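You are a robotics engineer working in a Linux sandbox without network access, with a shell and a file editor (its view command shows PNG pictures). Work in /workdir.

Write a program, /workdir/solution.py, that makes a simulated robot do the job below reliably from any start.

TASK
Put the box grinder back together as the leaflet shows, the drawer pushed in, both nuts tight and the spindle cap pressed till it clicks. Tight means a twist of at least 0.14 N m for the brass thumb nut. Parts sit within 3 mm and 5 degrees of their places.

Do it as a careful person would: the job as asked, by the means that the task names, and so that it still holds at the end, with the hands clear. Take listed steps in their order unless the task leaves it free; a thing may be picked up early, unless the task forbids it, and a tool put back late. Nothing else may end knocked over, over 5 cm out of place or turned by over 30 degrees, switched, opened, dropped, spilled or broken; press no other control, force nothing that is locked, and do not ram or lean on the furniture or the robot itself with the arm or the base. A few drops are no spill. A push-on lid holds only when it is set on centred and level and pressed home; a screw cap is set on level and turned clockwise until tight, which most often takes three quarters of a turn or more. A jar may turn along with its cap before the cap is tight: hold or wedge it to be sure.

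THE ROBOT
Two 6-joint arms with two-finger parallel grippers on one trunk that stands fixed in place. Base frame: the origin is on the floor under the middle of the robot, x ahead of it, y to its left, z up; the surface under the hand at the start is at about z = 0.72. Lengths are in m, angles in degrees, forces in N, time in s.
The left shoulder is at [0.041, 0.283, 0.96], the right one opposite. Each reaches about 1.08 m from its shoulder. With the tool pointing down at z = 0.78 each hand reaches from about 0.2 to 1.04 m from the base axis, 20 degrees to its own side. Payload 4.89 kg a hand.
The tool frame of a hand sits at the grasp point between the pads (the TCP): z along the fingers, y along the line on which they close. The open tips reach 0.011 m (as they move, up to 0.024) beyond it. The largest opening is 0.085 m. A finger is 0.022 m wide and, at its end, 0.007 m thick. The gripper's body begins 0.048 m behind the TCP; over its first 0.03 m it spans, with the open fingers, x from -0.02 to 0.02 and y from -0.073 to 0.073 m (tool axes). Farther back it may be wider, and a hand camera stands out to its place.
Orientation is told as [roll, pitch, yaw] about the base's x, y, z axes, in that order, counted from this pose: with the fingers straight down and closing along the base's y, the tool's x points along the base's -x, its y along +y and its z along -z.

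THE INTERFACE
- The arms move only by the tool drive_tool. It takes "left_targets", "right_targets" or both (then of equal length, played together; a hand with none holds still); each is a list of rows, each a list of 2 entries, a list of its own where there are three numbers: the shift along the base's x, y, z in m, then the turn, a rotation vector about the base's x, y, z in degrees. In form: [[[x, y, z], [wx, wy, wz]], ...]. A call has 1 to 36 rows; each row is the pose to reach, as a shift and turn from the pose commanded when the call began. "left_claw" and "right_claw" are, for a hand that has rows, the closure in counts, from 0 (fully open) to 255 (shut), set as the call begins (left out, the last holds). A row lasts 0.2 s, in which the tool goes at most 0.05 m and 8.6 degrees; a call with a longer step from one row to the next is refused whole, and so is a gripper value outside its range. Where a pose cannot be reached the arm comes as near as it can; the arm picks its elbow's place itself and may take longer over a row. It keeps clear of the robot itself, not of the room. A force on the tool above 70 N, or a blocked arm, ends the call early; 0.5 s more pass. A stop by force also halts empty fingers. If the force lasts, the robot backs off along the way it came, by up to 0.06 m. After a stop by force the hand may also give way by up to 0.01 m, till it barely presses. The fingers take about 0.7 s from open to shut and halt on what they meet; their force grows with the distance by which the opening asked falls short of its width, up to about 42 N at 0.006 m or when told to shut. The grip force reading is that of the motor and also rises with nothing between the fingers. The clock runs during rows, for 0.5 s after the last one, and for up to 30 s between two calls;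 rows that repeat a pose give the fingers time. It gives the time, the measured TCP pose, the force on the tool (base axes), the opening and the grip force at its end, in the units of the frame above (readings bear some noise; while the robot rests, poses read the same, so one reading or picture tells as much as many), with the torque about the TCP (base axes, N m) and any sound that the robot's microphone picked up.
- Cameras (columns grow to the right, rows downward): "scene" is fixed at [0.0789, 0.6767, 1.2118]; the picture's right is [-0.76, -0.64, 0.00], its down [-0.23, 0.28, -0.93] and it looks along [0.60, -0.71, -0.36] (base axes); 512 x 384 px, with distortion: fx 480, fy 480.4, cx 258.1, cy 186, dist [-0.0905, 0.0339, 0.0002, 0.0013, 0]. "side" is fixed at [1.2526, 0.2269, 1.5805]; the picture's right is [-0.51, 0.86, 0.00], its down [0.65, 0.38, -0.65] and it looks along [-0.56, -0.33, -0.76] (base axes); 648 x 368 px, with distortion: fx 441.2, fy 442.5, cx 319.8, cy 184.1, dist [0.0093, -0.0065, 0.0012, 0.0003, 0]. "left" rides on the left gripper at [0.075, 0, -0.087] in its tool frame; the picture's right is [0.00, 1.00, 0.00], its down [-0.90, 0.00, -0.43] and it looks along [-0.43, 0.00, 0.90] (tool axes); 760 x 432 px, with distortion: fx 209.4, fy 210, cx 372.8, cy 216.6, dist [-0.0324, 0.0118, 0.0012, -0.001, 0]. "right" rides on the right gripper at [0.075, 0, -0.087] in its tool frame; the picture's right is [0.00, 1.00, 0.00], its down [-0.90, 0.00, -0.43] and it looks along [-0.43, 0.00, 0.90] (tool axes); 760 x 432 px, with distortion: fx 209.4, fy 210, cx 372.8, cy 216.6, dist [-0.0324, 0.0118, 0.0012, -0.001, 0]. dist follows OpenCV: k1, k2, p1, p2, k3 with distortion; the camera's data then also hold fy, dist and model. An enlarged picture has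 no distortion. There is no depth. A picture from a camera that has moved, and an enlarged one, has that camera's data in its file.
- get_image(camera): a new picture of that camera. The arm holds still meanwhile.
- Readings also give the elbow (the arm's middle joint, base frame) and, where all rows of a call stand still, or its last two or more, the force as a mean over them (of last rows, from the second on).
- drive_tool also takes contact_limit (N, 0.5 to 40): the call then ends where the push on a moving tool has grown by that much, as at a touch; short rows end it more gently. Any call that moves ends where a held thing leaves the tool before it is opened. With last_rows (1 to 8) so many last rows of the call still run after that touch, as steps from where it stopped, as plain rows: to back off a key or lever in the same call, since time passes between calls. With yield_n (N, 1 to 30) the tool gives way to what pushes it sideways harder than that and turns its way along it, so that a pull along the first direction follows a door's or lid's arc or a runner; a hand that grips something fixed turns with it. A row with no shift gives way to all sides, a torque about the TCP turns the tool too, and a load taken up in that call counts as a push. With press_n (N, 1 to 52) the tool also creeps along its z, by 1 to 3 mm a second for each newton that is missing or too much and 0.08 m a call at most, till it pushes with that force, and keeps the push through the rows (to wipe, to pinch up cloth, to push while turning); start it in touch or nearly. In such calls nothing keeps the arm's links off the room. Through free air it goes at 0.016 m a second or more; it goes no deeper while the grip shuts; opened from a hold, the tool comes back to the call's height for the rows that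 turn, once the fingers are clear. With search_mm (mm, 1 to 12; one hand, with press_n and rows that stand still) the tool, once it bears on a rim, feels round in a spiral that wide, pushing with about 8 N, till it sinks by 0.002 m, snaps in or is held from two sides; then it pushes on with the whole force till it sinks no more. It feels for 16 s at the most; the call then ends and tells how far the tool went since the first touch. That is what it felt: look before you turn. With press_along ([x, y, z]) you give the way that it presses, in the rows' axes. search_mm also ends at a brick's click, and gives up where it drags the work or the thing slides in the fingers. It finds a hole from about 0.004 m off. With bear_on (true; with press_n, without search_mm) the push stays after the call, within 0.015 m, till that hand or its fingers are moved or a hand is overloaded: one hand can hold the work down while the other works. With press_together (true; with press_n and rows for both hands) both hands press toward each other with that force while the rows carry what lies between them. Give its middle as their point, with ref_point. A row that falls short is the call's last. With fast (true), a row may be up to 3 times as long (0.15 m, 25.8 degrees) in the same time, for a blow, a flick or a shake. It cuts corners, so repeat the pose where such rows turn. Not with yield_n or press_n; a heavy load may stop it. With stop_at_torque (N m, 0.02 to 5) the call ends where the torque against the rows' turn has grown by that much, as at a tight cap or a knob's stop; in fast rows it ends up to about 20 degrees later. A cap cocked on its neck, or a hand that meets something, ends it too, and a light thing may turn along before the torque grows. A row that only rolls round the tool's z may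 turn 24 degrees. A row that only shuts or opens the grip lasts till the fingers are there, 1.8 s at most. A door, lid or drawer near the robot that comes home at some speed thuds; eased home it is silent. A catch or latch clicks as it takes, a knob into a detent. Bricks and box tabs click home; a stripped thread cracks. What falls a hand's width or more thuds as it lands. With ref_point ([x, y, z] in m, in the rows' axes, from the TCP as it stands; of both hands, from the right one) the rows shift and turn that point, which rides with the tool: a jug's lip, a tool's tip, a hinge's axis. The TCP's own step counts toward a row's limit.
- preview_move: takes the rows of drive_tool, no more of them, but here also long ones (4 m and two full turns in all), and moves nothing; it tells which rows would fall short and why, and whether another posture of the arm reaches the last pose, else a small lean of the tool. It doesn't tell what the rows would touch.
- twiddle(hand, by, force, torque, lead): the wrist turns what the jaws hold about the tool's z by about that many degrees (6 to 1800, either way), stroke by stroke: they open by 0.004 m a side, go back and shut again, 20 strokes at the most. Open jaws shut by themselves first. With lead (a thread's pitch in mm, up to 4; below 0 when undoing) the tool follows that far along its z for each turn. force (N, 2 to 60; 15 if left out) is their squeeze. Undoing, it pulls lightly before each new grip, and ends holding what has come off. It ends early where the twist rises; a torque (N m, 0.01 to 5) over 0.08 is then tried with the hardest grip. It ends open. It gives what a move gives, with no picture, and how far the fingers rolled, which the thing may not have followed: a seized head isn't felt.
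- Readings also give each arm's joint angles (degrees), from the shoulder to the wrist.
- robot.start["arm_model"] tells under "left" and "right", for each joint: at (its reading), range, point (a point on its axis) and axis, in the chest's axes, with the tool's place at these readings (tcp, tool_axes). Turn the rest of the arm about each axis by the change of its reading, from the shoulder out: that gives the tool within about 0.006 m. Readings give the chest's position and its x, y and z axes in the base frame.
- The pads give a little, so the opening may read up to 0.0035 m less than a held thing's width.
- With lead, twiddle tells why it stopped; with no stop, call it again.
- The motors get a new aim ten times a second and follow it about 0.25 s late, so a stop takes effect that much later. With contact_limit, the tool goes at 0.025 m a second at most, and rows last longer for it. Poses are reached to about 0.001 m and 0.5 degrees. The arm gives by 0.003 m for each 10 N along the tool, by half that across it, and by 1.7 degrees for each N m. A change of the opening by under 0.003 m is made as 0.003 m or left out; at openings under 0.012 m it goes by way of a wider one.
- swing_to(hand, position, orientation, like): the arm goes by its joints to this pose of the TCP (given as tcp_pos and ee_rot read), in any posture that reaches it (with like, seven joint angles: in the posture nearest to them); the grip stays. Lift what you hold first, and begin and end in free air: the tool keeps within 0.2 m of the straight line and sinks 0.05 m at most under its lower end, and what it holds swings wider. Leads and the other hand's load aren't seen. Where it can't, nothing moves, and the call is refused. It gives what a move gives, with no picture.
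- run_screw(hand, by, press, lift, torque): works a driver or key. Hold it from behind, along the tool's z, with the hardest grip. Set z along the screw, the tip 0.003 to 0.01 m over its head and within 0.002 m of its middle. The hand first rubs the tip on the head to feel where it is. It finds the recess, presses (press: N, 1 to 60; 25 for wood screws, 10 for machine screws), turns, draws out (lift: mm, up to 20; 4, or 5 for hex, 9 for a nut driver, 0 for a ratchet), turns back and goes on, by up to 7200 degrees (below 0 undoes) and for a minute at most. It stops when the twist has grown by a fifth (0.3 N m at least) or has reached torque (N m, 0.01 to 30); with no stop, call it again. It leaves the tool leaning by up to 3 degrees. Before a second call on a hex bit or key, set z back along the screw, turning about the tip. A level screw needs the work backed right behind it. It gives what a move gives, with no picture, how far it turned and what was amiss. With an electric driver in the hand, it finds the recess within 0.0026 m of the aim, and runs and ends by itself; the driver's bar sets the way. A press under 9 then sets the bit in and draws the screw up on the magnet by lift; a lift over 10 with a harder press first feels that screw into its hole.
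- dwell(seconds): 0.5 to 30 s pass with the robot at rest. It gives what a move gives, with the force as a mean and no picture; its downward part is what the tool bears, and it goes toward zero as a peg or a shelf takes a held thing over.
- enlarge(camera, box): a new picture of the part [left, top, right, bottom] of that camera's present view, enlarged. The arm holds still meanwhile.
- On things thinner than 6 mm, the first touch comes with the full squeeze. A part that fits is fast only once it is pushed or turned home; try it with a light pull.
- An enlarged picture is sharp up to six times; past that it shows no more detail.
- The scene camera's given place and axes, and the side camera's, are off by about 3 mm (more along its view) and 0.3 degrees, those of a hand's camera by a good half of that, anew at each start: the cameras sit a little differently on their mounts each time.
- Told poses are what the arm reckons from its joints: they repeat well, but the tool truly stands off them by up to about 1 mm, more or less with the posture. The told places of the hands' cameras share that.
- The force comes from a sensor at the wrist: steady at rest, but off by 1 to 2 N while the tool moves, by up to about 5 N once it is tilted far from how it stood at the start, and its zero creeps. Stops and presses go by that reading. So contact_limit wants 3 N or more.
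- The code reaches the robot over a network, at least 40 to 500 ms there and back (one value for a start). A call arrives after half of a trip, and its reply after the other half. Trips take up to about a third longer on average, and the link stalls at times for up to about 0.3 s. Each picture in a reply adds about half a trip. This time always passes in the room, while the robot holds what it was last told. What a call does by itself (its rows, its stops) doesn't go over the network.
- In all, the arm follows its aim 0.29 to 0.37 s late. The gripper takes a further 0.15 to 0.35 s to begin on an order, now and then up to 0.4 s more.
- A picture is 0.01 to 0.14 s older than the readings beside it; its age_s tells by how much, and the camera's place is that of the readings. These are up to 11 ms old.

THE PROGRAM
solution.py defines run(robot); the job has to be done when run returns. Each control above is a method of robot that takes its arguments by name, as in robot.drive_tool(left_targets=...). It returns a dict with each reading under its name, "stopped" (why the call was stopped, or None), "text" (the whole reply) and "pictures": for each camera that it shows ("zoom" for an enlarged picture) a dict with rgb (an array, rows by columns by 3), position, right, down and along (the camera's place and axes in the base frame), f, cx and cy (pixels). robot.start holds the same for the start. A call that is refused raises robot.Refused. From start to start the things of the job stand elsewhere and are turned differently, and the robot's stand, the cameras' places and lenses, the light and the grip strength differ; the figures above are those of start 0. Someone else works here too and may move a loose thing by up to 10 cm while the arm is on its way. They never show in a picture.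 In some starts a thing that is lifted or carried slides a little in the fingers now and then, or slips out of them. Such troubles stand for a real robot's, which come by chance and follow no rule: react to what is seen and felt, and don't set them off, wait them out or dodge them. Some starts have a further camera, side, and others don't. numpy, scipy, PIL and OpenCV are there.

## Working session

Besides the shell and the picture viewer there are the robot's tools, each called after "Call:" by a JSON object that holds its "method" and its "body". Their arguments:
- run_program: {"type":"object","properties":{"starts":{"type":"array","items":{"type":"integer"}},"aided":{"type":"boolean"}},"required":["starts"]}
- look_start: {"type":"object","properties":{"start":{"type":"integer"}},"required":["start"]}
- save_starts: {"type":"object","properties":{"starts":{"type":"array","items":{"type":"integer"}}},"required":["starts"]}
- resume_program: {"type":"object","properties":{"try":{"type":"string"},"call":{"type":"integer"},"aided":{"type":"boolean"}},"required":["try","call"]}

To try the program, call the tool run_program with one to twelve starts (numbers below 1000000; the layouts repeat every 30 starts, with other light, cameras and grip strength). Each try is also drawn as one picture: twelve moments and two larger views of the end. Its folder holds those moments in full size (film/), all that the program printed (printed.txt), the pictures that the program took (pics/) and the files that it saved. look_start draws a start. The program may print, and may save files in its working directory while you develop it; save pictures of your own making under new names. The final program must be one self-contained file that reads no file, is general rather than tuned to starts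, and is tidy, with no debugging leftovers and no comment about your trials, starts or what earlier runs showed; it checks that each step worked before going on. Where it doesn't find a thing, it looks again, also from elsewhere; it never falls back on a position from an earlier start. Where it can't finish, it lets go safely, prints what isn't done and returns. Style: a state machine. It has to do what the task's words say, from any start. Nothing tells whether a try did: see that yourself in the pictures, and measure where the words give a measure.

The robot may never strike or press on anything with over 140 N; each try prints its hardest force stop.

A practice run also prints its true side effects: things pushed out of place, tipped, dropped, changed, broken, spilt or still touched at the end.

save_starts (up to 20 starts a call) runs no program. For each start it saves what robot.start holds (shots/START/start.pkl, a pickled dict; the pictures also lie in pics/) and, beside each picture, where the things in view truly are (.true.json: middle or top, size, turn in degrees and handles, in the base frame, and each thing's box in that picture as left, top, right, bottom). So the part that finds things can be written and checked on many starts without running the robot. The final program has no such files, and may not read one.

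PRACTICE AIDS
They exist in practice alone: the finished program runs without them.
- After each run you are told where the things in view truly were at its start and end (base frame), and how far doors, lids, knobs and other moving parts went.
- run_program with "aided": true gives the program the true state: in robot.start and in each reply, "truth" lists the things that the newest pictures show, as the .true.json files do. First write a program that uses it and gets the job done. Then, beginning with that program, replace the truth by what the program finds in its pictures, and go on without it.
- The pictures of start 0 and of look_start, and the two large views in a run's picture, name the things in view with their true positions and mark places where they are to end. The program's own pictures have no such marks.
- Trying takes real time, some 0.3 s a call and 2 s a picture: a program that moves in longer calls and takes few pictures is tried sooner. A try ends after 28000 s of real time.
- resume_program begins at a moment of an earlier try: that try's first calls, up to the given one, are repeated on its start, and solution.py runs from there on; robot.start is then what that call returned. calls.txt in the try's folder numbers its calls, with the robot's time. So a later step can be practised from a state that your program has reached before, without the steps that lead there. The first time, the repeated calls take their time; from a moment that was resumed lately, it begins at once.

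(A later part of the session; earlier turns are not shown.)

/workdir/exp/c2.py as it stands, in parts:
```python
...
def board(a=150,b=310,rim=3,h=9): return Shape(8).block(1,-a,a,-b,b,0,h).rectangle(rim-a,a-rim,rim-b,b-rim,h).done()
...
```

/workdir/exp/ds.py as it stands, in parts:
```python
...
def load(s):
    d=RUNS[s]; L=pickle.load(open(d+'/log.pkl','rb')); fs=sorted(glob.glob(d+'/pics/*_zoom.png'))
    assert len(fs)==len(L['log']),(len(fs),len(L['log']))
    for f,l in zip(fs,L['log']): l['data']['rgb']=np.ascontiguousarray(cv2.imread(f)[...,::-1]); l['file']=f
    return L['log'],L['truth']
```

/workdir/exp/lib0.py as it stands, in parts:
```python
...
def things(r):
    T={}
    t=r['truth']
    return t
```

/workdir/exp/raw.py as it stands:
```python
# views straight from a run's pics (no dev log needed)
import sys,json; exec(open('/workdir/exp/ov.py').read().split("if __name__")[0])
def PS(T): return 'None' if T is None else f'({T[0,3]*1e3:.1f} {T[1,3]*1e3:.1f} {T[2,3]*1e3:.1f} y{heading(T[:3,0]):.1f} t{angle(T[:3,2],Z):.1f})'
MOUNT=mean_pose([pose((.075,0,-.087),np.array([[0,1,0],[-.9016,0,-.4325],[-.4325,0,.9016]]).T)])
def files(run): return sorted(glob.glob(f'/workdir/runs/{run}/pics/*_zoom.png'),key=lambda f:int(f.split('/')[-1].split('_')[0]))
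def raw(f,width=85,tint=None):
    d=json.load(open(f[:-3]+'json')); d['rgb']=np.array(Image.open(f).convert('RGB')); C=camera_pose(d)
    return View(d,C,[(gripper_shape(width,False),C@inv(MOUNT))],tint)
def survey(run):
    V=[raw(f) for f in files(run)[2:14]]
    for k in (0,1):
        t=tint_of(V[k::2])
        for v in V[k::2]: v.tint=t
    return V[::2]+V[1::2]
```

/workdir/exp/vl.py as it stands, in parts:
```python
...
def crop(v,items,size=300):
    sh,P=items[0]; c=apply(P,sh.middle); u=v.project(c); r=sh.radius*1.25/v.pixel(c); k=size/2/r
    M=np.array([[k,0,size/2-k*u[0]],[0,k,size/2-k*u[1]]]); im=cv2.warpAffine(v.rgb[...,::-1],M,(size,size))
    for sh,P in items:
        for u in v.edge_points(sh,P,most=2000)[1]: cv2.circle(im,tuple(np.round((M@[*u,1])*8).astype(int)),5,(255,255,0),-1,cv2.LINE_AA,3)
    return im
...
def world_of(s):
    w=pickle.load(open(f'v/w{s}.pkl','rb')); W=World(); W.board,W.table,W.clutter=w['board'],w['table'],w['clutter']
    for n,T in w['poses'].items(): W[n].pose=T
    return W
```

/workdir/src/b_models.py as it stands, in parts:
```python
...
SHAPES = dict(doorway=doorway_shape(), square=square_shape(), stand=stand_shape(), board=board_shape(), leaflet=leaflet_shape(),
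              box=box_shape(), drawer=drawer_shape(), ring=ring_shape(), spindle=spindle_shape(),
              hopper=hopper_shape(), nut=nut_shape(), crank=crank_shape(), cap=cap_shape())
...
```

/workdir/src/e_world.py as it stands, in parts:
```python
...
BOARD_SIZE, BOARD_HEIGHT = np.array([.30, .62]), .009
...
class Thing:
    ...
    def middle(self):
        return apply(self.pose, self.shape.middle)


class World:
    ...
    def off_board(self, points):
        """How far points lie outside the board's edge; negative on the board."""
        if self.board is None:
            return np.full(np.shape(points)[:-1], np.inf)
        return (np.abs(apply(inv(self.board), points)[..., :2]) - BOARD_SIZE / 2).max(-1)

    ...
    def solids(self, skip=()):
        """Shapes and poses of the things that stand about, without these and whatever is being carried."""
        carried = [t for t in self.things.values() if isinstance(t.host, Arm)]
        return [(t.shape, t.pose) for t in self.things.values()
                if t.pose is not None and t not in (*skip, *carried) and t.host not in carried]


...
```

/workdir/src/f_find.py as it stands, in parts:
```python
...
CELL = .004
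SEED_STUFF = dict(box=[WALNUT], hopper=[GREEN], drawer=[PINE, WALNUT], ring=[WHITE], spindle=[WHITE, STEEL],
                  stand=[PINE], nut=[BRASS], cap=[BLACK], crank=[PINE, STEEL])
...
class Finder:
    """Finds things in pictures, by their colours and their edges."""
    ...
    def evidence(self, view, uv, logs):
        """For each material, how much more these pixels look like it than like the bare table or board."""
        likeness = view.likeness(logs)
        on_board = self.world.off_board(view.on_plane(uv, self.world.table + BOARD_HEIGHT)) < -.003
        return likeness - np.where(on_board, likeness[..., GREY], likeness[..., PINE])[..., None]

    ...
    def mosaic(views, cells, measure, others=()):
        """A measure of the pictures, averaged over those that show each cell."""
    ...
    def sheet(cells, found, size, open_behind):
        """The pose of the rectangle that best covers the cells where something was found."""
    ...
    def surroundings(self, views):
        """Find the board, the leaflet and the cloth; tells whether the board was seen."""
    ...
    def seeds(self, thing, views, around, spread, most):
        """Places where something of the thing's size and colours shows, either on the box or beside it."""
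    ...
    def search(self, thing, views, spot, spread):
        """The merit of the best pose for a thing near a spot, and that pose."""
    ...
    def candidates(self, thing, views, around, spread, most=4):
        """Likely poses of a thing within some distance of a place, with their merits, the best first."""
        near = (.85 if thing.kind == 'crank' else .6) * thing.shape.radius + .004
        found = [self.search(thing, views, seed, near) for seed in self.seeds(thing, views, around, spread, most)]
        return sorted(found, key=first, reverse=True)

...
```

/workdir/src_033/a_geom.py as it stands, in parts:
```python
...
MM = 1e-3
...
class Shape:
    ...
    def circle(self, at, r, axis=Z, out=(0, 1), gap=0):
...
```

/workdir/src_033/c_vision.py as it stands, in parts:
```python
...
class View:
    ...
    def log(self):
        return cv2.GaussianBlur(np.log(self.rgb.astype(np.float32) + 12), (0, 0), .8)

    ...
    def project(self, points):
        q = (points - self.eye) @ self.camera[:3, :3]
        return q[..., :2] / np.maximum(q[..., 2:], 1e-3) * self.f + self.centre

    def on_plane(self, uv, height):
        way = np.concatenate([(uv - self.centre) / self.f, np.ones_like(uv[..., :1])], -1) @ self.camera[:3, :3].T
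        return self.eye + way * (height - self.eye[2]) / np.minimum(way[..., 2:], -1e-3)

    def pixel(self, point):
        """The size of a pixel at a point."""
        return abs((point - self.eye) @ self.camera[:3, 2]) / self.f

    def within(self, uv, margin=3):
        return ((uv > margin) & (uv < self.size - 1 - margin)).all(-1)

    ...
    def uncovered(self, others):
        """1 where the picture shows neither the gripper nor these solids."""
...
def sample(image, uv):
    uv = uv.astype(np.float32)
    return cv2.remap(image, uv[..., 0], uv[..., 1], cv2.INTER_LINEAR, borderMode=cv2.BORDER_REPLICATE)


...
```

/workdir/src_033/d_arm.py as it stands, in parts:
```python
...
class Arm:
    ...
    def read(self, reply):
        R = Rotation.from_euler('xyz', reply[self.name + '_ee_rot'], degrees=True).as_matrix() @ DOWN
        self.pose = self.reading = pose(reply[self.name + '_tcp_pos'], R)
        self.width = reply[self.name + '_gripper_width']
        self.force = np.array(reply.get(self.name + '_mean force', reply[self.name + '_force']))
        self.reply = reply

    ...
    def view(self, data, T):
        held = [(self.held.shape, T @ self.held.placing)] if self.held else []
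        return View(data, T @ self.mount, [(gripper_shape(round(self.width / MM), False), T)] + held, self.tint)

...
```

```bash
cd /workdir && cat > v/sp1.py <<'E'
exec(open('/workdir/exp/raw.py').read())
ims=[]
for run,true in (('036_start139',(.985,.037,.728)),('036_start145',(.893,-.041,.772))):
    L,V=load(run); W=world_of(L); F=Finder(W); sp=W['spindle']; sp.pose=None
    views=[V[i] for i in range(2,14)]
    true=np.array(true)
    print(run,'seeds',[(s[:2]*1e3).round() for s in F.seeds(sp,views,W.board[:3,3],.56,30)])
    for n,t in W.things.items(): print('  ',n,PS(t.pose))
    m,T=F.search(sp,views,true*[1,1,0]+.74*Z,.03); print(m,PS(T))
    vs=[v for v in views if v.within(v.project(true))]
    for v in vs[:6]: ims.append(crop(v,[(sp.shape,T)],250,dots=False,pad=2))
    while len(ims)%6: ims.append(0*ims[0])
sheet(ims,cols=6)
E
python v/sp1.py
```

```text
036_start139 seeds [array([993., 546.]), array([889., 114.]), array([ 893., -214.]), array([657.,  54.]), array([ 725., -194.]), array([889., 314.]), array([ 821., -130.]), array([857., -18.]), array([889., -18.]), array([805., -86.]), array([889.,  46.]), array([865., -94.]), array([ 705., -250.]), array([945., 506.]), array([965., 422.]), array([957.,  34.]), array([817., 550.]), array([857., 382.]), array([905., 362.]), array([749., 486.])]
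   leaflet (937.7 -353.2 719.0 y-2.0 t30.0)
   box (788.2 36.0 728.3 y122.6 t0.1)
   hopper (825.3 275.1 728.8 y0.0 t0.1)
   drawer (703.1 -115.5 727.6 y-90.0 t0.2)
   ring (617.7 43.8 727.7 y10.3 t18.5)
   stand (839.9 -95.5 726.6 y-0.0 t1.7)
   first nut (684.8 -253.8 727.6 y-0.0 t0.4)
   second nut (871.2 -216.7 727.3 y-0.0 t1.8)
   cap (825.0 -291.2 726.5 y92.8 t86.0)
   crank (611.8 -199.9 728.5 y2.3 t0.5)
   spindle None
0.6447380092772179 (942.5 34.3 730.4 y36.0 t96.8)
036_start145 seeds [array([949., 209.]), array([1009., -231.]), array([ 857., -195.]), array([ 861., -215.]), array([945., -91.]), array([713.,   9.]), array([1053.,  445.]), array([897., -51.]), array([889., -95.]), array([949., -19.]), array([ 785., -295.]), array([ 725., -355.]), array([1053.,  353.]), array([1053.,  381.]), array([ 913., -187.]), array([ 741., -271.]), array([1157., -171.]), array([945., 277.]), array([1017.,  317.]), array([ 833., -363.]), array([1077., -203.]), array([1097., -195.]), array([841., 425.]), array([1005.,  285.]), array([865., 285.]), array([ 781., -167.]), array([905., 281.]), array([841., 321.]), array([669., -99.]), array([869., 453.])]
   leaflet (1002.5 -447.5 721.5 y-0.1 t30.0)
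   box (798.6 -68.7 728.9 y88.7 t0.3)
   hopper (883.8 175.5 728.6 y-1.1 t0.4)
   drawer (754.1 -212.3 728.0 y-91.1 t0.3)
   ring (677.5 -2.8 728.4 y17.2 t0.1)
   stand (891.2 -195.5 728.7 y0.0 t1.6)
   first nut (702.6 -356.5 728.4 y0.0 t1.2)
   second nut (811.7 -362.5 728.4 y-0.0 t2.7)
   cap (857.0 -407.2 722.7 y0.0 t1.5)
   crank (763.5 -299.7 728.9 y164.7 t0.5)
   spindle None
0.6890687665210122 (893.6 -41.3 727.9 y3.3 t0.5)
```

View /workdir/v/ov.png

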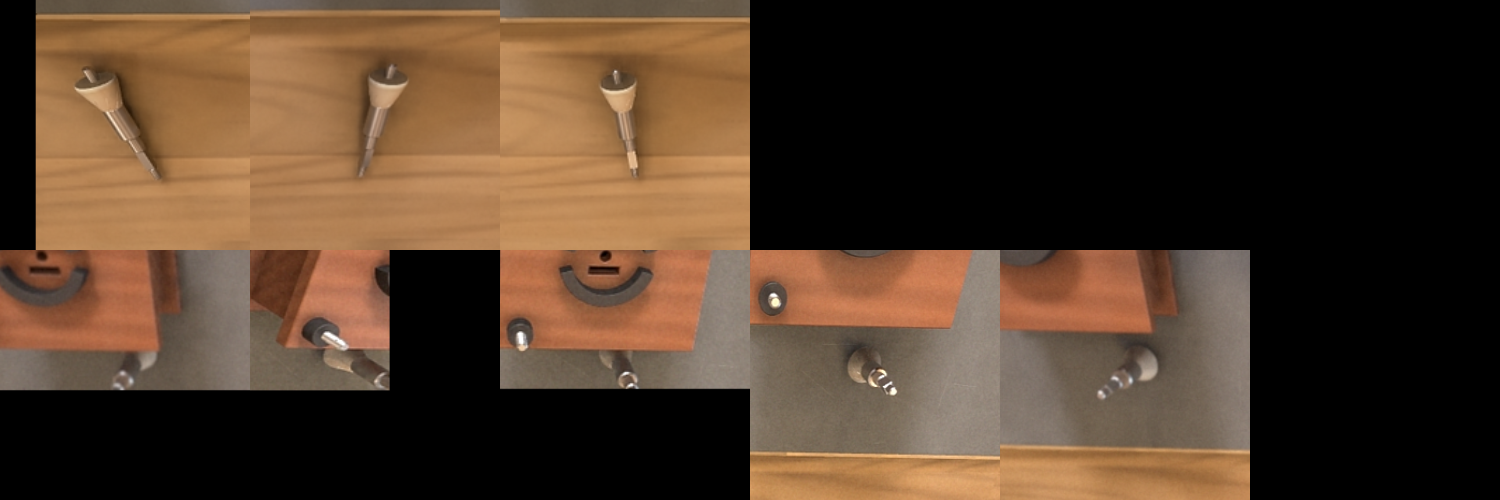

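```bash
cd /workdir && ls runs/036_start139 runs/033_start120 shots/19 shots/19/pics; head -c 900 shots/19/pics/000_side.true.json; nproc; free -g; for d in runs/03[3-6]*; do echo -n "$d $(ls $d/pics 2>/dev/null| wc -l); "; done
```

```text
runs/033_start120:
calls.txt
film
film.png
pics
printed.txt
solution.py

runs/036_start139:
calls.txt
film
film.png
log.pkl
log.txt
pics
printed.txt
snap.pkl
solution.py

shots/19:
pics
start.pkl

shots/19/pics:
000_left.json
000_left.png
000_left.true.json
000_right.json
000_right.png
000_right.true.json
000_scene.json
000_scene.png
000_scene.true.json
000_side.json
000_side.png
000_side.true.json
{"time_s": 0.0, "things": [{"name": "grinder box", "centre": [0.788, 0.036, 0.775], "size": [0.124, 0.124, 0.093], "yaw": 122.0, "tilt": 0, "foot_top_z": [0.729, 0.822], "box": [263, 171, 312, 217]}, {"name": "grounds drawer", "centre": [0.702, -0.115, 0.751], "size": [0.084, 0.113, 0.045], "yaw": -90.0, "tilt": 0, "foot_top_z": [0.729, 0.774], "box": [287, 212, 330, 248]}, {"name": "burr ring", "centre": [0.614, 0.044, 0.738], "size": [0.052, 0.04, 0.02], "yaw": 10.0, "tilt": 19, "foot_top_z": [0.719, 0.757], "box": [237, 219, 252, 236]}, {"name": "burr spindle", "centre": [0.985, 0.037, 0.728], "size": [0.024, 0.024, 0.087], "yaw": -86.0, "tilt": 97, "foot_top_z": [0.708, 0.747], "box": [320, 176, 337, 187]}, {"name": "grinder hopper", "centre": [0.825, 0.275, 0.751], "size": [0.158, 0.076, 0.044], "yaw": 0.0, "tilt": 0, "foot_top_z": [0.729, 0.773], "box": [225, 161, 263, 186]}, {"nam2
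               total        used        free      shared  buff/cache   available
Mem:               3           0           3           0           0           3
Swap:              0           0           0
runs/033_start120 314; runs/033_start121 252; runs/033_start122 300; runs/033_start123 290; runs/033_start124 276; runs/033_start125 280; runs/033_start126 186; runs/033_start127 256; runs/033_start128 274; runs/033_start129 344; runs/034_start126 274; runs/034_start130 250; runs/034_start131 350; runs/034_start132 316; runs/034_start133 326; runs/034_start134 302; runs/034_start135 352; runs/034_start136 398; runs/034_start137 320; runs/034_start138 354; runs/035_start126 10; runs/036_start139 152; runs/036_start140 298; runs/036_start141 268; runs/036_start142 432; runs/036_start143 370; runs/036_start144 276; runs/036_start145 134; runs/036_start146 260; runs/036_start147 278; runs/036_start148 270; runs/036_start149 466; 
```

```bash
cd /workdir && cat > exp/bench.py <<'E'
# survey benchmark on saved pictures: worlds cached in v/worlds.pkl
exec(open('/workdir/exp/raw.py').read())
import os,time
RUNS=[f'033_start{s}' for s in range(120,130)]+[f'034_start{s}' for s in range(130,139)]+[f'036_start{s}' for s in range(139,150)]
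KIND={'grinder box':'box','grounds drawer':'drawer','burr ring':'ring','burr spindle':'spindle','grinder hopper':'hopper','grinder crank':'crank','brass thumb nut':'nut','spindle cap':'cap'}
def truth(run):
    out={}
    for f in glob.glob(f'/workdir/shots/{int(run.split("start")[1])%30}/pics/*.true.json'):
        for t in json.load(open(f))['things']:
            if t['name'] in KIND: out.setdefault(KIND[t['name']],set()).add(tuple(t['centre']))
    return {k:np.array(sorted(v)) for k,v in out.items()}
def make(run):
    V=survey(run); W=World(); F=Finder(W); F.surroundings(V); tr=truth(run); M={}
    for n,t in W.things.items():
        if t.kind=='stand':
            m,T=F.candidates(t,V,W.board[:3,3],.56)[0]; t.pose=T if m>.7 else None
        elif t.kind in tr:
            p=tr[t.kind][-1 if n=='second nut' else 0]; m,t.pose=F.search(t,V,p,.015); M[n]=round(m,2)
    print(run,M,flush=True)
    return dict(board=W.board,table=W.table,clutter=W.clutter,poses={n:t.pose for n,t in W.things.items()})
if __name__=='__main__' and sys.argv[1:2]==['make']:
    from multiprocessing import Pool
    with Pool(2) as p: pickle.dump(dict(zip(RUNS,p.map(make,RUNS,1))),open('/workdir/v/worlds.pkl','wb'))
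E
time OMP_NUM_THREADS=1 python exp/bench.py make | sed 's/np.float64//g'
```

```text
033_start121 {'box': (0.7), 'hopper': (0.97), 'drawer': (0.94), 'ring': (1.12), 'first nut': (1.02), 'second nut': (0.87), 'cap': (0.92), 'crank': (0.94), 'spindle': (0.53)}
033_start120 {'box': (0.77), 'hopper': (0.91), 'drawer': (0.81), 'ring': (0.88), 'first nut': (1.13), 'second nut': (0.94), 'cap': (0.66), 'crank': (0.85), 'spindle': (0.84)}
033_start123 {'box': (0.61), 'hopper': (0.92), 'drawer': (0.74), 'ring': (0.83), 'first nut': (1.19), 'second nut': (1.21), 'cap': (0.92), 'crank': (1.04), 'spindle': (0.57)}
033_start122 {'box': (0.89), 'hopper': (0.97), 'drawer': (0.92), 'ring': (0.93), 'first nut': (1.15), 'second nut': (1.12), 'cap': (0.97), 'crank': (0.98), 'spindle': (1.13)}
033_start125 {'box': (0.91), 'hopper': (1.03), 'drawer': (0.74), 'ring': (1.11), 'first nut': (0.94), 'second nut': (0.95), 'cap': (0.88), 'crank': (0.92), 'spindle': (1.15)}
033_start124 {'box': (0.53), 'hopper': (0.94), 'drawer': (0.91), 'ring': (1.02), 'first nut': (0.98), 'second nut': (1.01), 'cap': (1.12), 'crank': (0.92), 'spindle': (0.52)}
033_start126 {'box': (0.52), 'hopper': (0.94), 'drawer': (0.9), 'ring': (0.73), 'first nut': (1.09), 'second nut': (0.94), 'cap': (0.96), 'crank': (1.05), 'spindle': (0.75)}
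033_start127 {'box': (0.72), 'hopper': (1.04), 'drawer': (0.87), 'ring': (0.99), 'first nut': (1.17), 'second nut': (1.13), 'cap': (0.91), 'crank': (0.92), 'spindle': (0.71)}
033_start128 {'box': (0.85), 'hopper': (1.13), 'drawer': (0.92), 'ring': (1.1), 'first nut': (1.15), 'second nut': (1.1), 'cap': (0.88), 'crank': (1.03), 'spindle': (1.2)}
033_start129 {'box': (0.68), 'hopper': (0.97), 'drawer': (1.05), 'ring': (0.63), 'first nut': (1.19), 'second nut': (1.19), 'cap': (0.88), 'crank': (1.0), 'spindle': (0.87)}
034_start131 {'box': (0.61), 'hopper': (0.94), 'drawer': (0.61), 'ring': (1.05), 'first nut': (1.06), 'second nut': (1.15), 'cap': (0.91), 'crank': (0.69), 'spindle': (0.49)}
034_start130 {'box': (0.63), 'hopper': (1.03), 'drawer': (0.92), 'ring': (0.6), 'first nut': (0.88), 'second nut': (1.13), 'cap': (0.99), 'crank': (1.02), 'spindle': (1.04)}
034_start133 {'box': (0.59), 'hopper': (0.75), 'drawer': (0.89), 'ring': (0.44), 'first nut': (1.18), 'second nut': (1.16), 'cap': (1.11), 'crank': (1.15), 'spindle': (0.69)}
034_start132 {'box': (0.75), 'hopper': (0.94), 'drawer': (0.75), 'ring': (0.48), 'first nut': (1.09), 'second nut': (1.01), 'cap': (0.66), 'crank': (0.64), 'spindle': (0.81)}
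034_start134 {'box': (0.71), 'hopper': (0.94), 'drawer': (0.95), 'ring': (1.01), 'first nut': (0.99), 'second nut': (1.0), 'cap': (0.87), 'crank': (0.8), 'spindle': (0.81)}
034_start135 {'box': (0.86), 'hopper': (0.98), 'drawer': (1.02), 'ring': (0.99), 'first nut': (0.97), 'second nut': (1.04), 'cap': (0.93), 'crank': (1.06), 'spindle': (0.92)}
034_start136 {'box': (0.72), 'hopper': (0.97), 'drawer': (1.01), 'ring': (1.03), 'first nut': (1.05), 'second nut': (0.98), 'cap': (0.75), 'crank': (0.78), 'spindle': (0.81)}
034_start137 {'box': (0.85), 'hopper': (1.02), 'drawer': (1.05), 'ring': (1.09), 'first nut': (1.2), 'second nut': (0.99), 'cap': (1.02), 'crank': (1.16), 'spindle': (0.75)}
034_start138 {'box': (0.62), 'hopper': (0.83), 'drawer': (0.49), 'ring': (0.8), 'first nut': (1.1), 'second nut': (0.75), 'cap': (1.0), 'crank': (0.99), 'spindle': (0.63)}
036_start139 {'box': (0.54), 'hopper': (0.96), 'drawer': (0.51), 'ring': (0.47), 'first nut': (1.1), 'second nut': (1.05), 'cap': (0.94), 'crank': (1.05), 'spindle': (0.48)}
036_start140 {'box': (0.87), 'hopper': (0.94), 'drawer': (0.94), 'ring': (1.08), 'first nut': (1.1), 'second nut': (1.13), 'cap': (0.92), 'crank': (0.63), 'spindle': (1.18)}
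036_start141 {'box': (0.63), 'hopper': (1.08), 'drawer': (0.41), 'ring': (1.11), 'first nut': (1.13), 'second nut': (0.87), 'cap': (1.0), 'crank': (0.62), 'spindle': (0.93)}
036_start142 {'box': (0.76), 'hopper': (0.92), 'drawer': (0.96), 'ring': (1.01), 'first nut': (0.95), 'second nut': (0.88), 'cap': (0.63), 'crank': (0.95), 'spindle': (1.12)}
036_start143 {'box': (0.75), 'hopper': (1.0), 'drawer': (0.92), 'ring': (0.64), 'first nut': (1.17), 'second nut': (0.8), 'cap': (0.95), 'crank': (1.05), 'spindle': (0.63)}
036_start144 {'box': (0.88), 'hopper': (0.98), 'drawer': (0.74), 'ring': (1.02), 'first nut': (1.08), 'second nut': (1.04), 'cap': (0.8), 'crank': (0.9), 'spindle': (0.96)}
036_start145 {'box': (0.67), 'hopper': (0.89), 'drawer': (0.74), 'ring': (0.67), 'first nut': (1.17), 'second nut': (1.15), 'cap': (1.09), 'crank': (1.06), 'spindle': (0.5)}
036_start146 {'box': (0.78), 'hopper': (1.01), 'drawer': (0.69), 'ring': (0.82), 'first nut': (0.92), 'second nut': (0.86), 'cap': (1.02), 'crank': (1.07), 'spindle': (0.7)}
036_start147 {'box': (0.73), 'hopper': (1.0), 'drawer': (0.87), 'ring': (1.02), 'first nut': (0.91), 'second nut': (0.79), 'cap': (0.78), 'crank': (0.53), 'spindle': (0.59)}
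036_start148 {'box': (0.61), 'hopper': (1.09), 'drawer': (0.7), 'ring': (0.68), 'first nut': (1.1), 'second nut': (0.98), 'cap': (1.02), 'crank': (1.1), 'spindle': (0.59)}
036_start149 {'box': (0.85), 'hopper': (0.88), 'drawer': (0.67), 'ring': (0.85), 'first nut': (1.17), 'second nut': (1.22), 'cap': (1.08), 'crank': (1.04), 'spindle': (0.93)}
real	3m16.665s
user	6m20.749s
sys	0m3.252s
```

```bash
cd /workdir && cat > v/rank.py <<'E'
exec(open('/workdir/exp/bench.py').read())
WS=pickle.load(open('/workdir/v/worlds.pkl','rb'))
names=sys.argv[1].split(',')
if len(sys.argv)>2: exec(open(sys.argv[2]).read())
def one(run):
    V=survey(run); out={}
    for n in names:
        W=world_of(WS[run]); t=W[n]; mid=t.middle; t.pose=None
        S=Finder(W).seeds(t,V,W.board[:3,3],.56,40)
        near=(.85 if t.kind=='crank' else .6)*t.shape.radius+.004+.004
        d=[np.linalg.norm((s-mid)[:2]) for s in S]
        out[n]=next((i for i,x in enumerate(d) if x<near),-round(min(d,default=1)*1e3))
    return out
from multiprocessing import Pool
with Pool(2) as p: R=p.map(one,RUNS,1)
for n in names: print(f'{n:10}',' '.join(f'{r[n]:3}' for r in R))
E
time OMP_NUM_THREADS=1 python v/rank.py "box,hopper,drawer,ring,first nut,second nut,cap,crank,spindle"
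```

```text
box          0   0   0   0   0   0   0   0   0   0   0   0   0   0   0   0   0   0   0   0   0   0   0   0   0   0   0   0   0   0
hopper       0   0   0   0   0   0   0   0   0   0   0   0   0   0   0   0   0   0   0   0   0   0   0   0   0   0   0   0   0   0
drawer       0   0   0   0   0   0   0   0   0   0   0   0   0   0   0   0   0   0   0   0   0   0   0   0   0   0   0   0   0   0
ring         0   0   0   0   1   0   0   0   0   0   0   0   0   0   0   0   0   0   1   1   0   0   0   0   0   0   0   0   0   0
first nut    0   0   0   0   0   0   0   0   0   0   0   0   0   0   0   0   0   0   0   0   0   0   0   0   0   0   0   0   0   0
second nut   0   0   0   0   0   0   0   0   0   0   0   0   0   0   0   0   0   0   0   0   0   0   0   0   0   0   0   0   0   0
cap          2   0   0   0   0   0   0   0   0   0   0   1   0   0   0   0   1   1   0   0   0   0   0   0   0   0   0   0   0   0
crank        0   0   0   0   4   1   0   0   0   0   0   2   1   0   0   0   0   0   0   0   0   0   0   0   0   0   0   0   0   0
spindle      0   0   0   0   2   0   0   0   0   0   0   0   0   0   0   0   0   0   1  18   0   0   0   1   2 -58   0   0   0   0
real	1m29.870s
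user	2m47.443s
sys	0m10.161s
```

```bash
cd /workdir && cat > v/sp2.py <<'E'
exec(open('/workdir/exp/bench.py').read())
WS=pickle.load(open('/workdir/v/worlds.pkl','rb'))
rows=[]
for run in ('036_start139','036_start145','033_start124'):
    V=survey(run); W=world=world_of(WS[run]); t=thing=W['spindle']; mid=t.middle; t.pose=None; F=self=Finder(W); around=W.board[:3,3]
    cells=F.cells(around[:2]-.56,around[:2]+.56,W.table+.0045+.012)
    def m(k):
      def measure(view, uv):
        blur = max(.5, CELL / 3 / view.pixel(around))
        logs = cv2.GaussianBlur(view.log, (0, 0), blur)
        if k==0: return np.maximum(self.evidence(view, uv, sample(logs, uv))[..., SEED_STUFF[thing.kind]].max(-1),0)
        if k==3: return sample(view.rgb,uv)[...,1]/255
        e=np.linalg.norm(view.log - cv2.GaussianBlur(view.log, (0, 0), 1.5 * blur), axis=2)
        edges = np.clip(e / .08 - .3, 0, 1) if k==1 else np.clip(e/.2-.4,0,1)
        edges = sample(cv2.GaussianBlur(edges, (0, 0), blur), uv)
        return edges*(np.abs(world.off_board(view.on_plane(uv, world.table + BOARD_HEIGHT)) + .001) > .008)
      return measure
    ims=[]
    for k in (3,0,1,2):
        f=F.mosaic(V,cells,m(k),W.solids([t]))*(W.off_board(cells)<.22)
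        im=cv2.cvtColor(np.clip(f*(255 if k==3 else 500),0,255).astype(np.uint8),cv2.COLOR_GRAY2BGR); c=((mid-cells[0,0])[:2]/CELL).astype(int)
        cv2.circle(im,(int(c[1]),int(c[0])),14,(0,0,255),1); ims.append(cv2.resize(im[45:235][::-1,::-1],None,fx=1.5,fy=1.5))
    rows.append(np.hstack(ims))
cv2.imwrite('/workdir/v/ov.png',np.vstack(rows))
E
python v/sp2.py
```

```text
(no output)
```

View /workdir/v/ov.png

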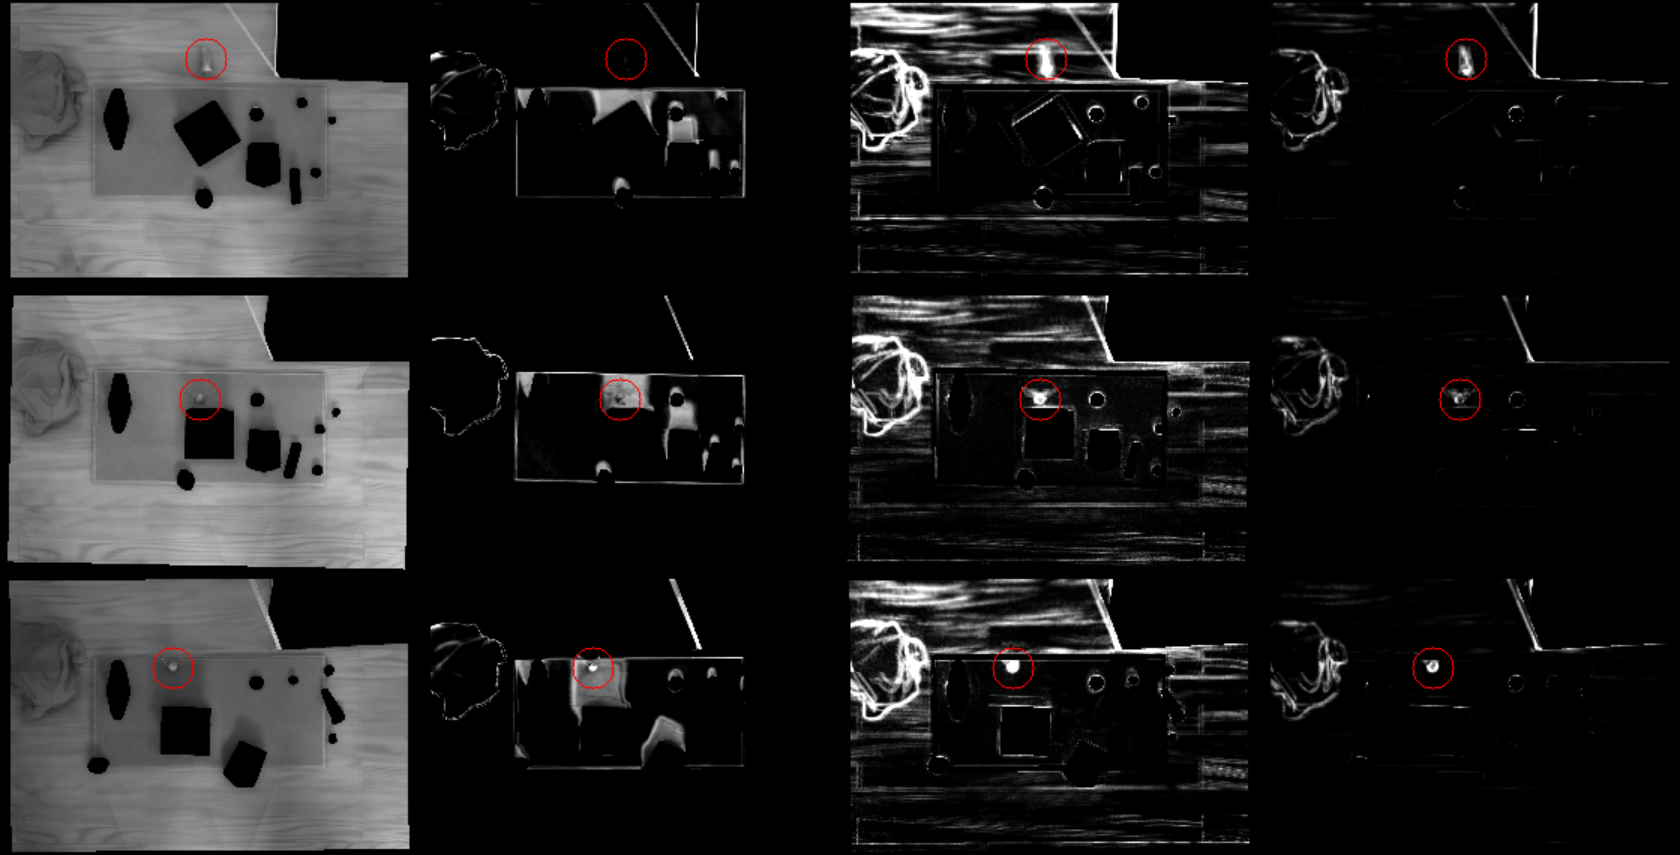

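```bash
cd /workdir && cat > v/sp3.py <<'E'
exec(open('/workdir/exp/bench.py').read())
WS=pickle.load(open('/workdir/v/worlds.pkl','rb'))
NAMES=['drawer','ring','first nut','cap','crank','spindle']
def one(run):
    V=survey(run); out={}
    for n in NAMES:
        W=world=world_of(WS[run]); t=thing=W[n]; mid=t.middle; t.pose=None; F=self=Finder(W); around=W.board[:3,3]
        cells=F.cells(around[:2]-.56,around[:2]+.56,W.table+.0045+dict(spindle=.012).get(n,t.shape.middle[2]))
        total=count=0
        for view in V:
            uv=view.project(cells); seen=view.within(uv)*sample(view.uncovered(W.solids([t])),uv)
            blur = max(.5, CELL / 3 / view.pixel(around))
            logs = cv2.GaussianBlur(view.log, (0, 0), blur)
            ev=np.maximum(self.evidence(view, uv, sample(logs, uv))[..., SEED_STUFF[thing.kind]],0)
            e=np.linalg.norm(view.log - cv2.GaussianBlur(view.log, (0, 0), 1.5 * blur), axis=2)
            ok=(np.abs(world.off_board(view.on_plane(uv, world.table + BOARD_HEIGHT)) + .001) > .008)
            E=[sample(cv2.GaussianBlur(np.clip(e/a-b,0,1), (0, 0), blur), uv)*ok for a,b in ((.08,.3),(.14,.4),(.2,.4))]
            total=total+seen*np.stack([ev.max(-1),ev[...,0]]+E); count=count+seen
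        out[n]=((total/np.maximum(count,1)*(W.off_board(cells)<.22)).astype(np.float16),(cKDTree(W.clutter[:,:2]).query(cells[...,:2])[0]).astype(np.float16),np.linalg.norm((cells-mid)[...,:2],axis=2).astype(np.float16))
    return out
from multiprocessing import Pool
with Pool(2) as p: R=p.map(one,RUNS,1)
pickle.dump(R,open('/workdir/v/maps.pkl','wb'))
E
time OMP_NUM_THREADS=1 python v/sp3.py
cat > v/sp4.py <<'E'
exec(open('/workdir/exp/bench.py').read())
R=pickle.load(open('/workdir/v/maps.pkl','rb'))
def ev(n,w,cl):
    kind=n.split()[-1]; sh=SHAPES[kind]; out=[]
    for r in R:
        M,dc,d=r[n]; M=M.astype(np.float32); M[2:]*=dc>cl
        found=np.tensordot(np.array(w,np.float32),M,1); size=dict(spindle=.008, crank=.018).get(kind,.42*sh.radius)/CELL
        found = cv2.GaussianBlur(found, (0, 0), size) - .7 * cv2.GaussianBlur(found, (0, 0), 2.5 * size)
        pk=found == cv2.dilate(found, np.ones((int(4 * size) | 1,) * 2)); near=(.85 if kind=='crank' else .6)*sh.radius+.008
        out.append(found[pk&(d<near)].max(initial=0)/found[pk&(d>sh.radius+.01)].max())
    print(f'{n:9}',w,cl,np.sort(out)[[0,1,2,3,5,15]])
for n in R[0]:
    for w,cl in (([1,0,.8 if n in('drawer','crank') else .2,0,0],-1),([1,0,0,1,0],.025),([0,1,0,1,0],.025),([0,1,0,2,0],.025),([0,1,0,2,0],.04),([0,1,0,0,2],.025),([0,1,0,4,0],.025),([0,0,0,1,0],.025)): ev(n,w,cl)
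E
python v/sp4.py
```

```text
drawer    [1, 0, 0.8, 0, 0] -1 [1.35 1.4  1.44 1.56 1.66 1.92]
drawer    [1, 0, 0, 1, 0] 0.025 [3.14 3.17 3.25 3.28 3.48 5.16]
drawer    [0, 1, 0, 1, 0] 0.025 [3.15 3.18 3.21 3.22 3.49 5.16]
drawer    [0, 1, 0, 2, 0] 0.025 [2.06 2.13 2.14 2.16 2.18 3.23]
drawer    [0, 1, 0, 2, 0] 0.04 [2.06 2.13 2.14 2.16 2.18 3.23]
drawer    [0, 1, 0, 0, 2] 0.025 [2.18 2.27 2.29 2.36 2.51 5.45]
drawer    [0, 1, 0, 4, 0] 0.025 [1.49 1.53 1.53 1.61 1.64 2.28]
drawer    [0, 0, 0, 1, 0] 0.025 [0.92 1.11 1.12 1.14 1.24 1.65]
ring      [1, 0, 0.2, 0, 0] -1 [0.86 0.94 0.98 1.12 1.18 1.84]
ring      [1, 0, 0, 1, 0] 0.025 [0.99 0.99 1.14 1.18 1.29 1.95]
ring      [0, 1, 0, 1, 0] 0.025 [0.99 0.99 1.14 1.18 1.29 1.95]
ring      [0, 1, 0, 2, 0] 0.025 [1.   1.02 1.11 1.31 1.39 1.94]
ring      [0, 1, 0, 2, 0] 0.04 [1.   1.02 1.11 1.31 1.39 1.94]
ring      [0, 1, 0, 0, 2] 0.025 [0.92 0.98 1.04 1.31 1.37 2.12]
ring      [0, 1, 0, 4, 0] 0.025 [1.01 1.06 1.09 1.25 1.35 2.  ]
ring      [0, 0, 0, 1, 0] 0.025 [1.02 1.07 1.07 1.09 1.26 2.06]
first nut [1, 0, 0.2, 0, 0] -1 [2.98 3.45 3.56 4.28 4.76 5.69]
first nut [1, 0, 0, 1, 0] 0.025 [1.95 2.19 2.23 2.26 2.37 3.04]
first nut [0, 1, 0, 1, 0] 0.025 [1.95 2.19 2.23 2.26 2.37 3.04]
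first nut [0, 1, 0, 2, 0] 0.025 [1.31 1.56 1.65 1.76 1.8  2.21]
first nut [0, 1, 0, 2, 0] 0.04 [1.31 1.56 1.65 1.76 1.8  2.21]
first nut [0, 1, 0, 0, 2] 0.025 [1.55 1.8  1.84 1.85 1.96 2.55]
first nut [0, 1, 0, 4, 0] 0.025 [1.05 1.22 1.29 1.46 1.53 1.76]
first nut [0, 0, 0, 1, 0] 0.025 [0.85 0.88 0.95 1.15 1.17 1.45]
cap       [1, 0, 0.2, 0, 0] -1 [0.79 0.8  0.98 0.99 1.29 1.83]
cap       [1, 0, 0, 1, 0] 0.025 [0.96 1.14 1.18 1.2  1.24 1.63]
cap       [0, 1, 0, 1, 0] 0.025 [0.96 1.14 1.18 1.2  1.24 1.63]
cap       [0, 1, 0, 2, 0] 0.025 [0.82 0.88 0.9  1.   1.02 1.42]
cap       [0, 1, 0, 2, 0] 0.04 [0.82 0.88 0.9  1.   1.02 1.42]
cap       [0, 1, 0, 0, 2] 0.025 [0.82 0.91 0.99 1.   1.05 1.53]
cap       [0, 1, 0, 4, 0] 0.025 [0.75 0.77 0.79 0.89 0.92 1.29]
cap       [0, 0, 0, 1, 0] 0.025 [0.67 0.69 0.72 0.78 0.79 1.17]
crank     [1, 0, 0.8, 0, 0] -1 [0.65 0.8  0.87 0.87 1.02 1.26]
crank     [1, 0, 0, 1, 0] 0.025 [0.63 0.85 0.88 1.04 1.11 1.85]
crank     [0, 1, 0, 1, 0] 0.025 [0.58 0.8  0.8  0.97 1.22 2.52]
crank     [0, 1, 0, 2, 0] 0.025 [0.71 0.8  0.94 0.97 1.   2.06]
crank     [0, 1, 0, 2, 0] 0.04 [0.71 0.8  0.94 0.97 1.   2.06]
crank     [0, 1, 0, 0, 2] 0.025 [0.56 0.7  0.84 0.86 0.92 2.65]
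crank     [0, 1, 0, 4, 0] 0.025 [0.79 0.81 0.81 0.9  1.01 1.8 ]
crank     [0, 0, 0, 1, 0] 0.025 [0.74 0.77 0.81 0.9  1.02 1.68]
spindle   [1, 0, 0.2, 0, 0] -1 [0.   0.34 0.77 0.85 0.91 1.66]
spindle   [1, 0, 0, 1, 0] 0.025 [0.   0.71 0.75 0.85 0.96 1.49]
spindle   [0, 1, 0, 1, 0] 0.025 [0.55 0.56 0.6  0.7  0.86 1.26]
spindle   [0, 1, 0, 2, 0] 0.025 [0.   0.55 0.71 0.73 0.88 1.25]
spindle   [0, 1, 0, 2, 0] 0.04 [0.   0.55 0.71 0.73 0.88 1.25]
spindle   [0, 1, 0, 0, 2] 0.025 [0.   0.57 0.62 0.64 0.82 1.18]
spindle   [0, 1, 0, 4, 0] 0.025 [0.   0.59 0.77 0.78 0.91 1.27]
spindle   [0, 0, 0, 1, 0] 0.025 [0.   0.6  0.84 0.85 0.92 1.32]
real	1m8.486s
user	2m7.368s
sys	0m6.241s
```

```bash
cd /workdir && python - <<'E'
s=open('v/sp3.py').read()
s=s.replace("            total=total+seen","""            g=view.log.mean(2)
            E=E[:2]
            for blk,top in ((.008,.03),(.012,.03),(.008,.015)):
                c=np.sqrt(np.maximum(cv2.cornerMinEigenVal(g,int(blk/view.pixel(around))|1),0))*MM/view.pixel(around)
                E.append(sample(np.clip(c/top-.25,0,1),uv))
            total=total+seen""")
open('v/sp3.py','w').write(s)
s=open('v/sp4.py').read()
s=s[:s.index('    for w,cl in')]+"""    for w,cl in (([1,0,0,1,0,0,0],.025),([0,0,0,0,1,0,0],.025),([0,0,0,0,0,1,0],.025),([0,0,0,0,0,0,1],.025),([0,1,0,0,1,0,0],.025),([0,1,0,0,2,0,0],.025),([0,1,0,0,0,0,1],.025),([0,1,0,0,2,0,0],.04)): ev(n,w,cl)
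"""
open('v/sp4.py','w').write(s)
E
OMP_NUM_THREADS=1 python v/sp3.py; python v/sp4.py
```

```text
drawer    [1, 0, 0, 1, 0, 0, 0] 0.025 [3.14 3.17 3.25 3.28 3.48 5.16]
drawer    [0, 0, 0, 0, 1, 0, 0] 0.025 [0.67 0.75 0.84 0.86 0.9  1.11]
drawer    [0, 0, 0, 0, 0, 1, 0] 0.025 [0.79 0.85 0.92 0.97 1.   1.13]
drawer    [0, 0, 0, 0, 0, 0, 1] 0.025 [0.7  0.72 0.76 0.76 0.91 1.09]
drawer    [0, 1, 0, 0, 1, 0, 0] 0.025 [1.36 1.36 1.5  1.52 1.73 2.07]
drawer    [0, 1, 0, 0, 2, 0, 0] 0.025 [0.96 1.05 1.14 1.19 1.34 1.56]
drawer    [0, 1, 0, 0, 0, 0, 1] 0.025 [1.08 1.23 1.24 1.25 1.4  1.63]
drawer    [0, 1, 0, 0, 2, 0, 0] 0.04 [0.96 1.33 1.35 1.37 1.53 1.74]
ring      [1, 0, 0, 1, 0, 0, 0] 0.025 [0.99 0.99 1.14 1.18 1.29 1.95]
ring      [0, 0, 0, 0, 1, 0, 0] 0.025 [0.98 1.05 1.07 1.08 1.12 1.26]
ring      [0, 0, 0, 0, 0, 1, 0] 0.025 [0.97 1.01 1.12 1.14 1.17 1.29]
ring      [0, 0, 0, 0, 0, 0, 1] 0.025 [0.83 0.85 0.88 0.89 0.93 1.07]
ring      [0, 1, 0, 0, 1, 0, 0] 0.025 [1.23 1.27 1.27 1.29 1.36 1.57]
ring      [0, 1, 0, 0, 2, 0, 0] 0.025 [1.15 1.17 1.22 1.24 1.27 1.45]
ring      [0, 1, 0, 0, 0, 0, 1] 0.025 [1.11 1.13 1.2  1.21 1.22 1.33]
ring      [0, 1, 0, 0, 2, 0, 0] 0.04 [1.15 1.22 1.24 1.27 1.34 1.48]
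first nut [1, 0, 0, 1, 0, 0, 0] 0.025 [1.95 2.19 2.23 2.26 2.37 3.04]
first nut [0, 0, 0, 0, 1, 0, 0] 0.025 [0.9  0.92 0.93 0.94 0.95 1.02]
first nut [0, 0, 0, 0, 0, 1, 0] 0.025 [0.86 0.87 0.87 0.89 0.9  0.95]
first nut [0, 0, 0, 0, 0, 0, 1] 0.025 [0.73 0.75 0.76 0.77 0.8  0.87]
first nut [0, 1, 0, 0, 1, 0, 0] 0.025 [1.34 1.5  1.55 1.63 1.65 1.77]
first nut [0, 1, 0, 0, 2, 0, 0] 0.025 [1.14 1.24 1.27 1.28 1.31 1.41]
first nut [0, 1, 0, 0, 0, 0, 1] 0.025 [1.27 1.34 1.37 1.46 1.47 1.63]
first nut [0, 1, 0, 0, 2, 0, 0] 0.04 [1.14 1.24 1.27 1.28 1.31 1.41]
cap       [1, 0, 0, 1, 0, 0, 0] 0.025 [0.96 1.14 1.18 1.2  1.24 1.63]
cap       [0, 0, 0, 0, 1, 0, 0] 0.025 [0.84 0.84 0.85 0.88 0.89 0.94]
cap       [0, 0, 0, 0, 0, 1, 0] 0.025 [0.8  0.83 0.83 0.83 0.86 0.89]
cap       [0, 0, 0, 0, 0, 0, 1] 0.025 [0.   0.68 0.69 0.71 0.73 0.78]
cap       [0, 1, 0, 0, 1, 0, 0] 0.025 [1.06 1.13 1.14 1.15 1.16 1.33]
cap       [0, 1, 0, 0, 2, 0, 0] 0.025 [0.94 1.01 1.01 1.02 1.03 1.12]
cap       [0, 1, 0, 0, 0, 0, 1] 0.025 [0.88 0.9  0.91 0.92 0.96 1.09]
cap       [0, 1, 0, 0, 2, 0, 0] 0.04 [0.94 1.01 1.01 1.02 1.03 1.14]
crank     [1, 0, 0, 1, 0, 0, 0] 0.025 [0.63 0.85 0.88 1.04 1.11 1.85]
crank     [0, 0, 0, 0, 1, 0, 0] 0.025 [0.72 0.8  0.82 0.89 0.96 1.3 ]
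crank     [0, 0, 0, 0, 0, 1, 0] 0.025 [0.77 0.81 0.89 0.92 1.01 1.31]
crank     [0, 0, 0, 0, 0, 0, 1] 0.025 [0.75 0.79 0.8  0.82 0.86 1.  ]
crank     [0, 1, 0, 0, 1, 0, 0] 0.025 [0.64 0.89 0.89 0.95 1.   1.46]
crank     [0, 1, 0, 0, 2, 0, 0] 0.025 [0.72 0.83 0.89 0.91 0.98 1.4 ]
crank     [0, 1, 0, 0, 0, 0, 1] 0.025 [0.77 0.82 0.86 0.86 0.93 1.04]
crank     [0, 1, 0, 0, 2, 0, 0] 0.04 [0.72 0.96 1.05 1.2  1.22 1.41]
spindle   [1, 0, 0, 1, 0, 0, 0] 0.025 [0.   0.71 0.75 0.85 0.96 1.49]
spindle   [0, 0, 0, 0, 1, 0, 0] 0.025 [0.84 0.85 0.92 0.93 0.94 1.02]
spindle   [0, 0, 0, 0, 0, 1, 0] 0.025 [0.83 0.84 0.85 0.85 0.89 0.99]
spindle   [0, 0, 0, 0, 0, 0, 1] 0.025 [0.63 0.67 0.67 0.7  0.71 0.83]
spindle   [0, 1, 0, 0, 1, 0, 0] 0.025 [0.81 0.89 0.91 0.93 0.99 1.25]
spindle   [0, 1, 0, 0, 2, 0, 0] 0.025 [0.92 0.94 0.97 0.99 1.04 1.13]
spindle   [0, 1, 0, 0, 0, 0, 1] 0.025 [0.59 0.74 0.75 0.76 0.81 0.99]
spindle   [0, 1, 0, 0, 2, 0, 0] 0.04 [0.92 0.94 0.97 0.99 1.04 1.19]
```

```bash
cd /workdir && cat > v/sp5.py <<'E'
exec(open('/workdir/exp/bench.py').read())
R=pickle.load(open('/workdir/v/maps.pkl','rb'))
n='spindle'; ims=[]
for r in R:
    M,dc,d=r[n]; M=M.astype(np.float32); f=M[4]*(dc>.025); size=2
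    found = cv2.GaussianBlur(f, (0, 0), size) - .7 * cv2.GaussianBlur(f, (0, 0), 2.5 * size)
    k=np.unravel_index(np.argmax(found*(d>.055)),d.shape); c=np.unravel_index(np.argmin(d),d.shape)
    im=cv2.cvtColor(np.clip(f*255,0,255).astype(np.uint8),cv2.COLOR_GRAY2BGR)
    cv2.circle(im,(int(c[1]),int(c[0])),14,(0,255,0),1); cv2.circle(im,(int(k[1]),int(k[0])),14,(0,0,255),1)
    ims.append((found[d<.035].max()/found[k],cv2.resize(im[45:235][::-1,::-1],None,fx=1.5,fy=1.5)))
sheet([i for _,i in sorted(ims,key=first)[:8]],cols=4)
E
python v/sp5.py
```

```text
(no output)
```

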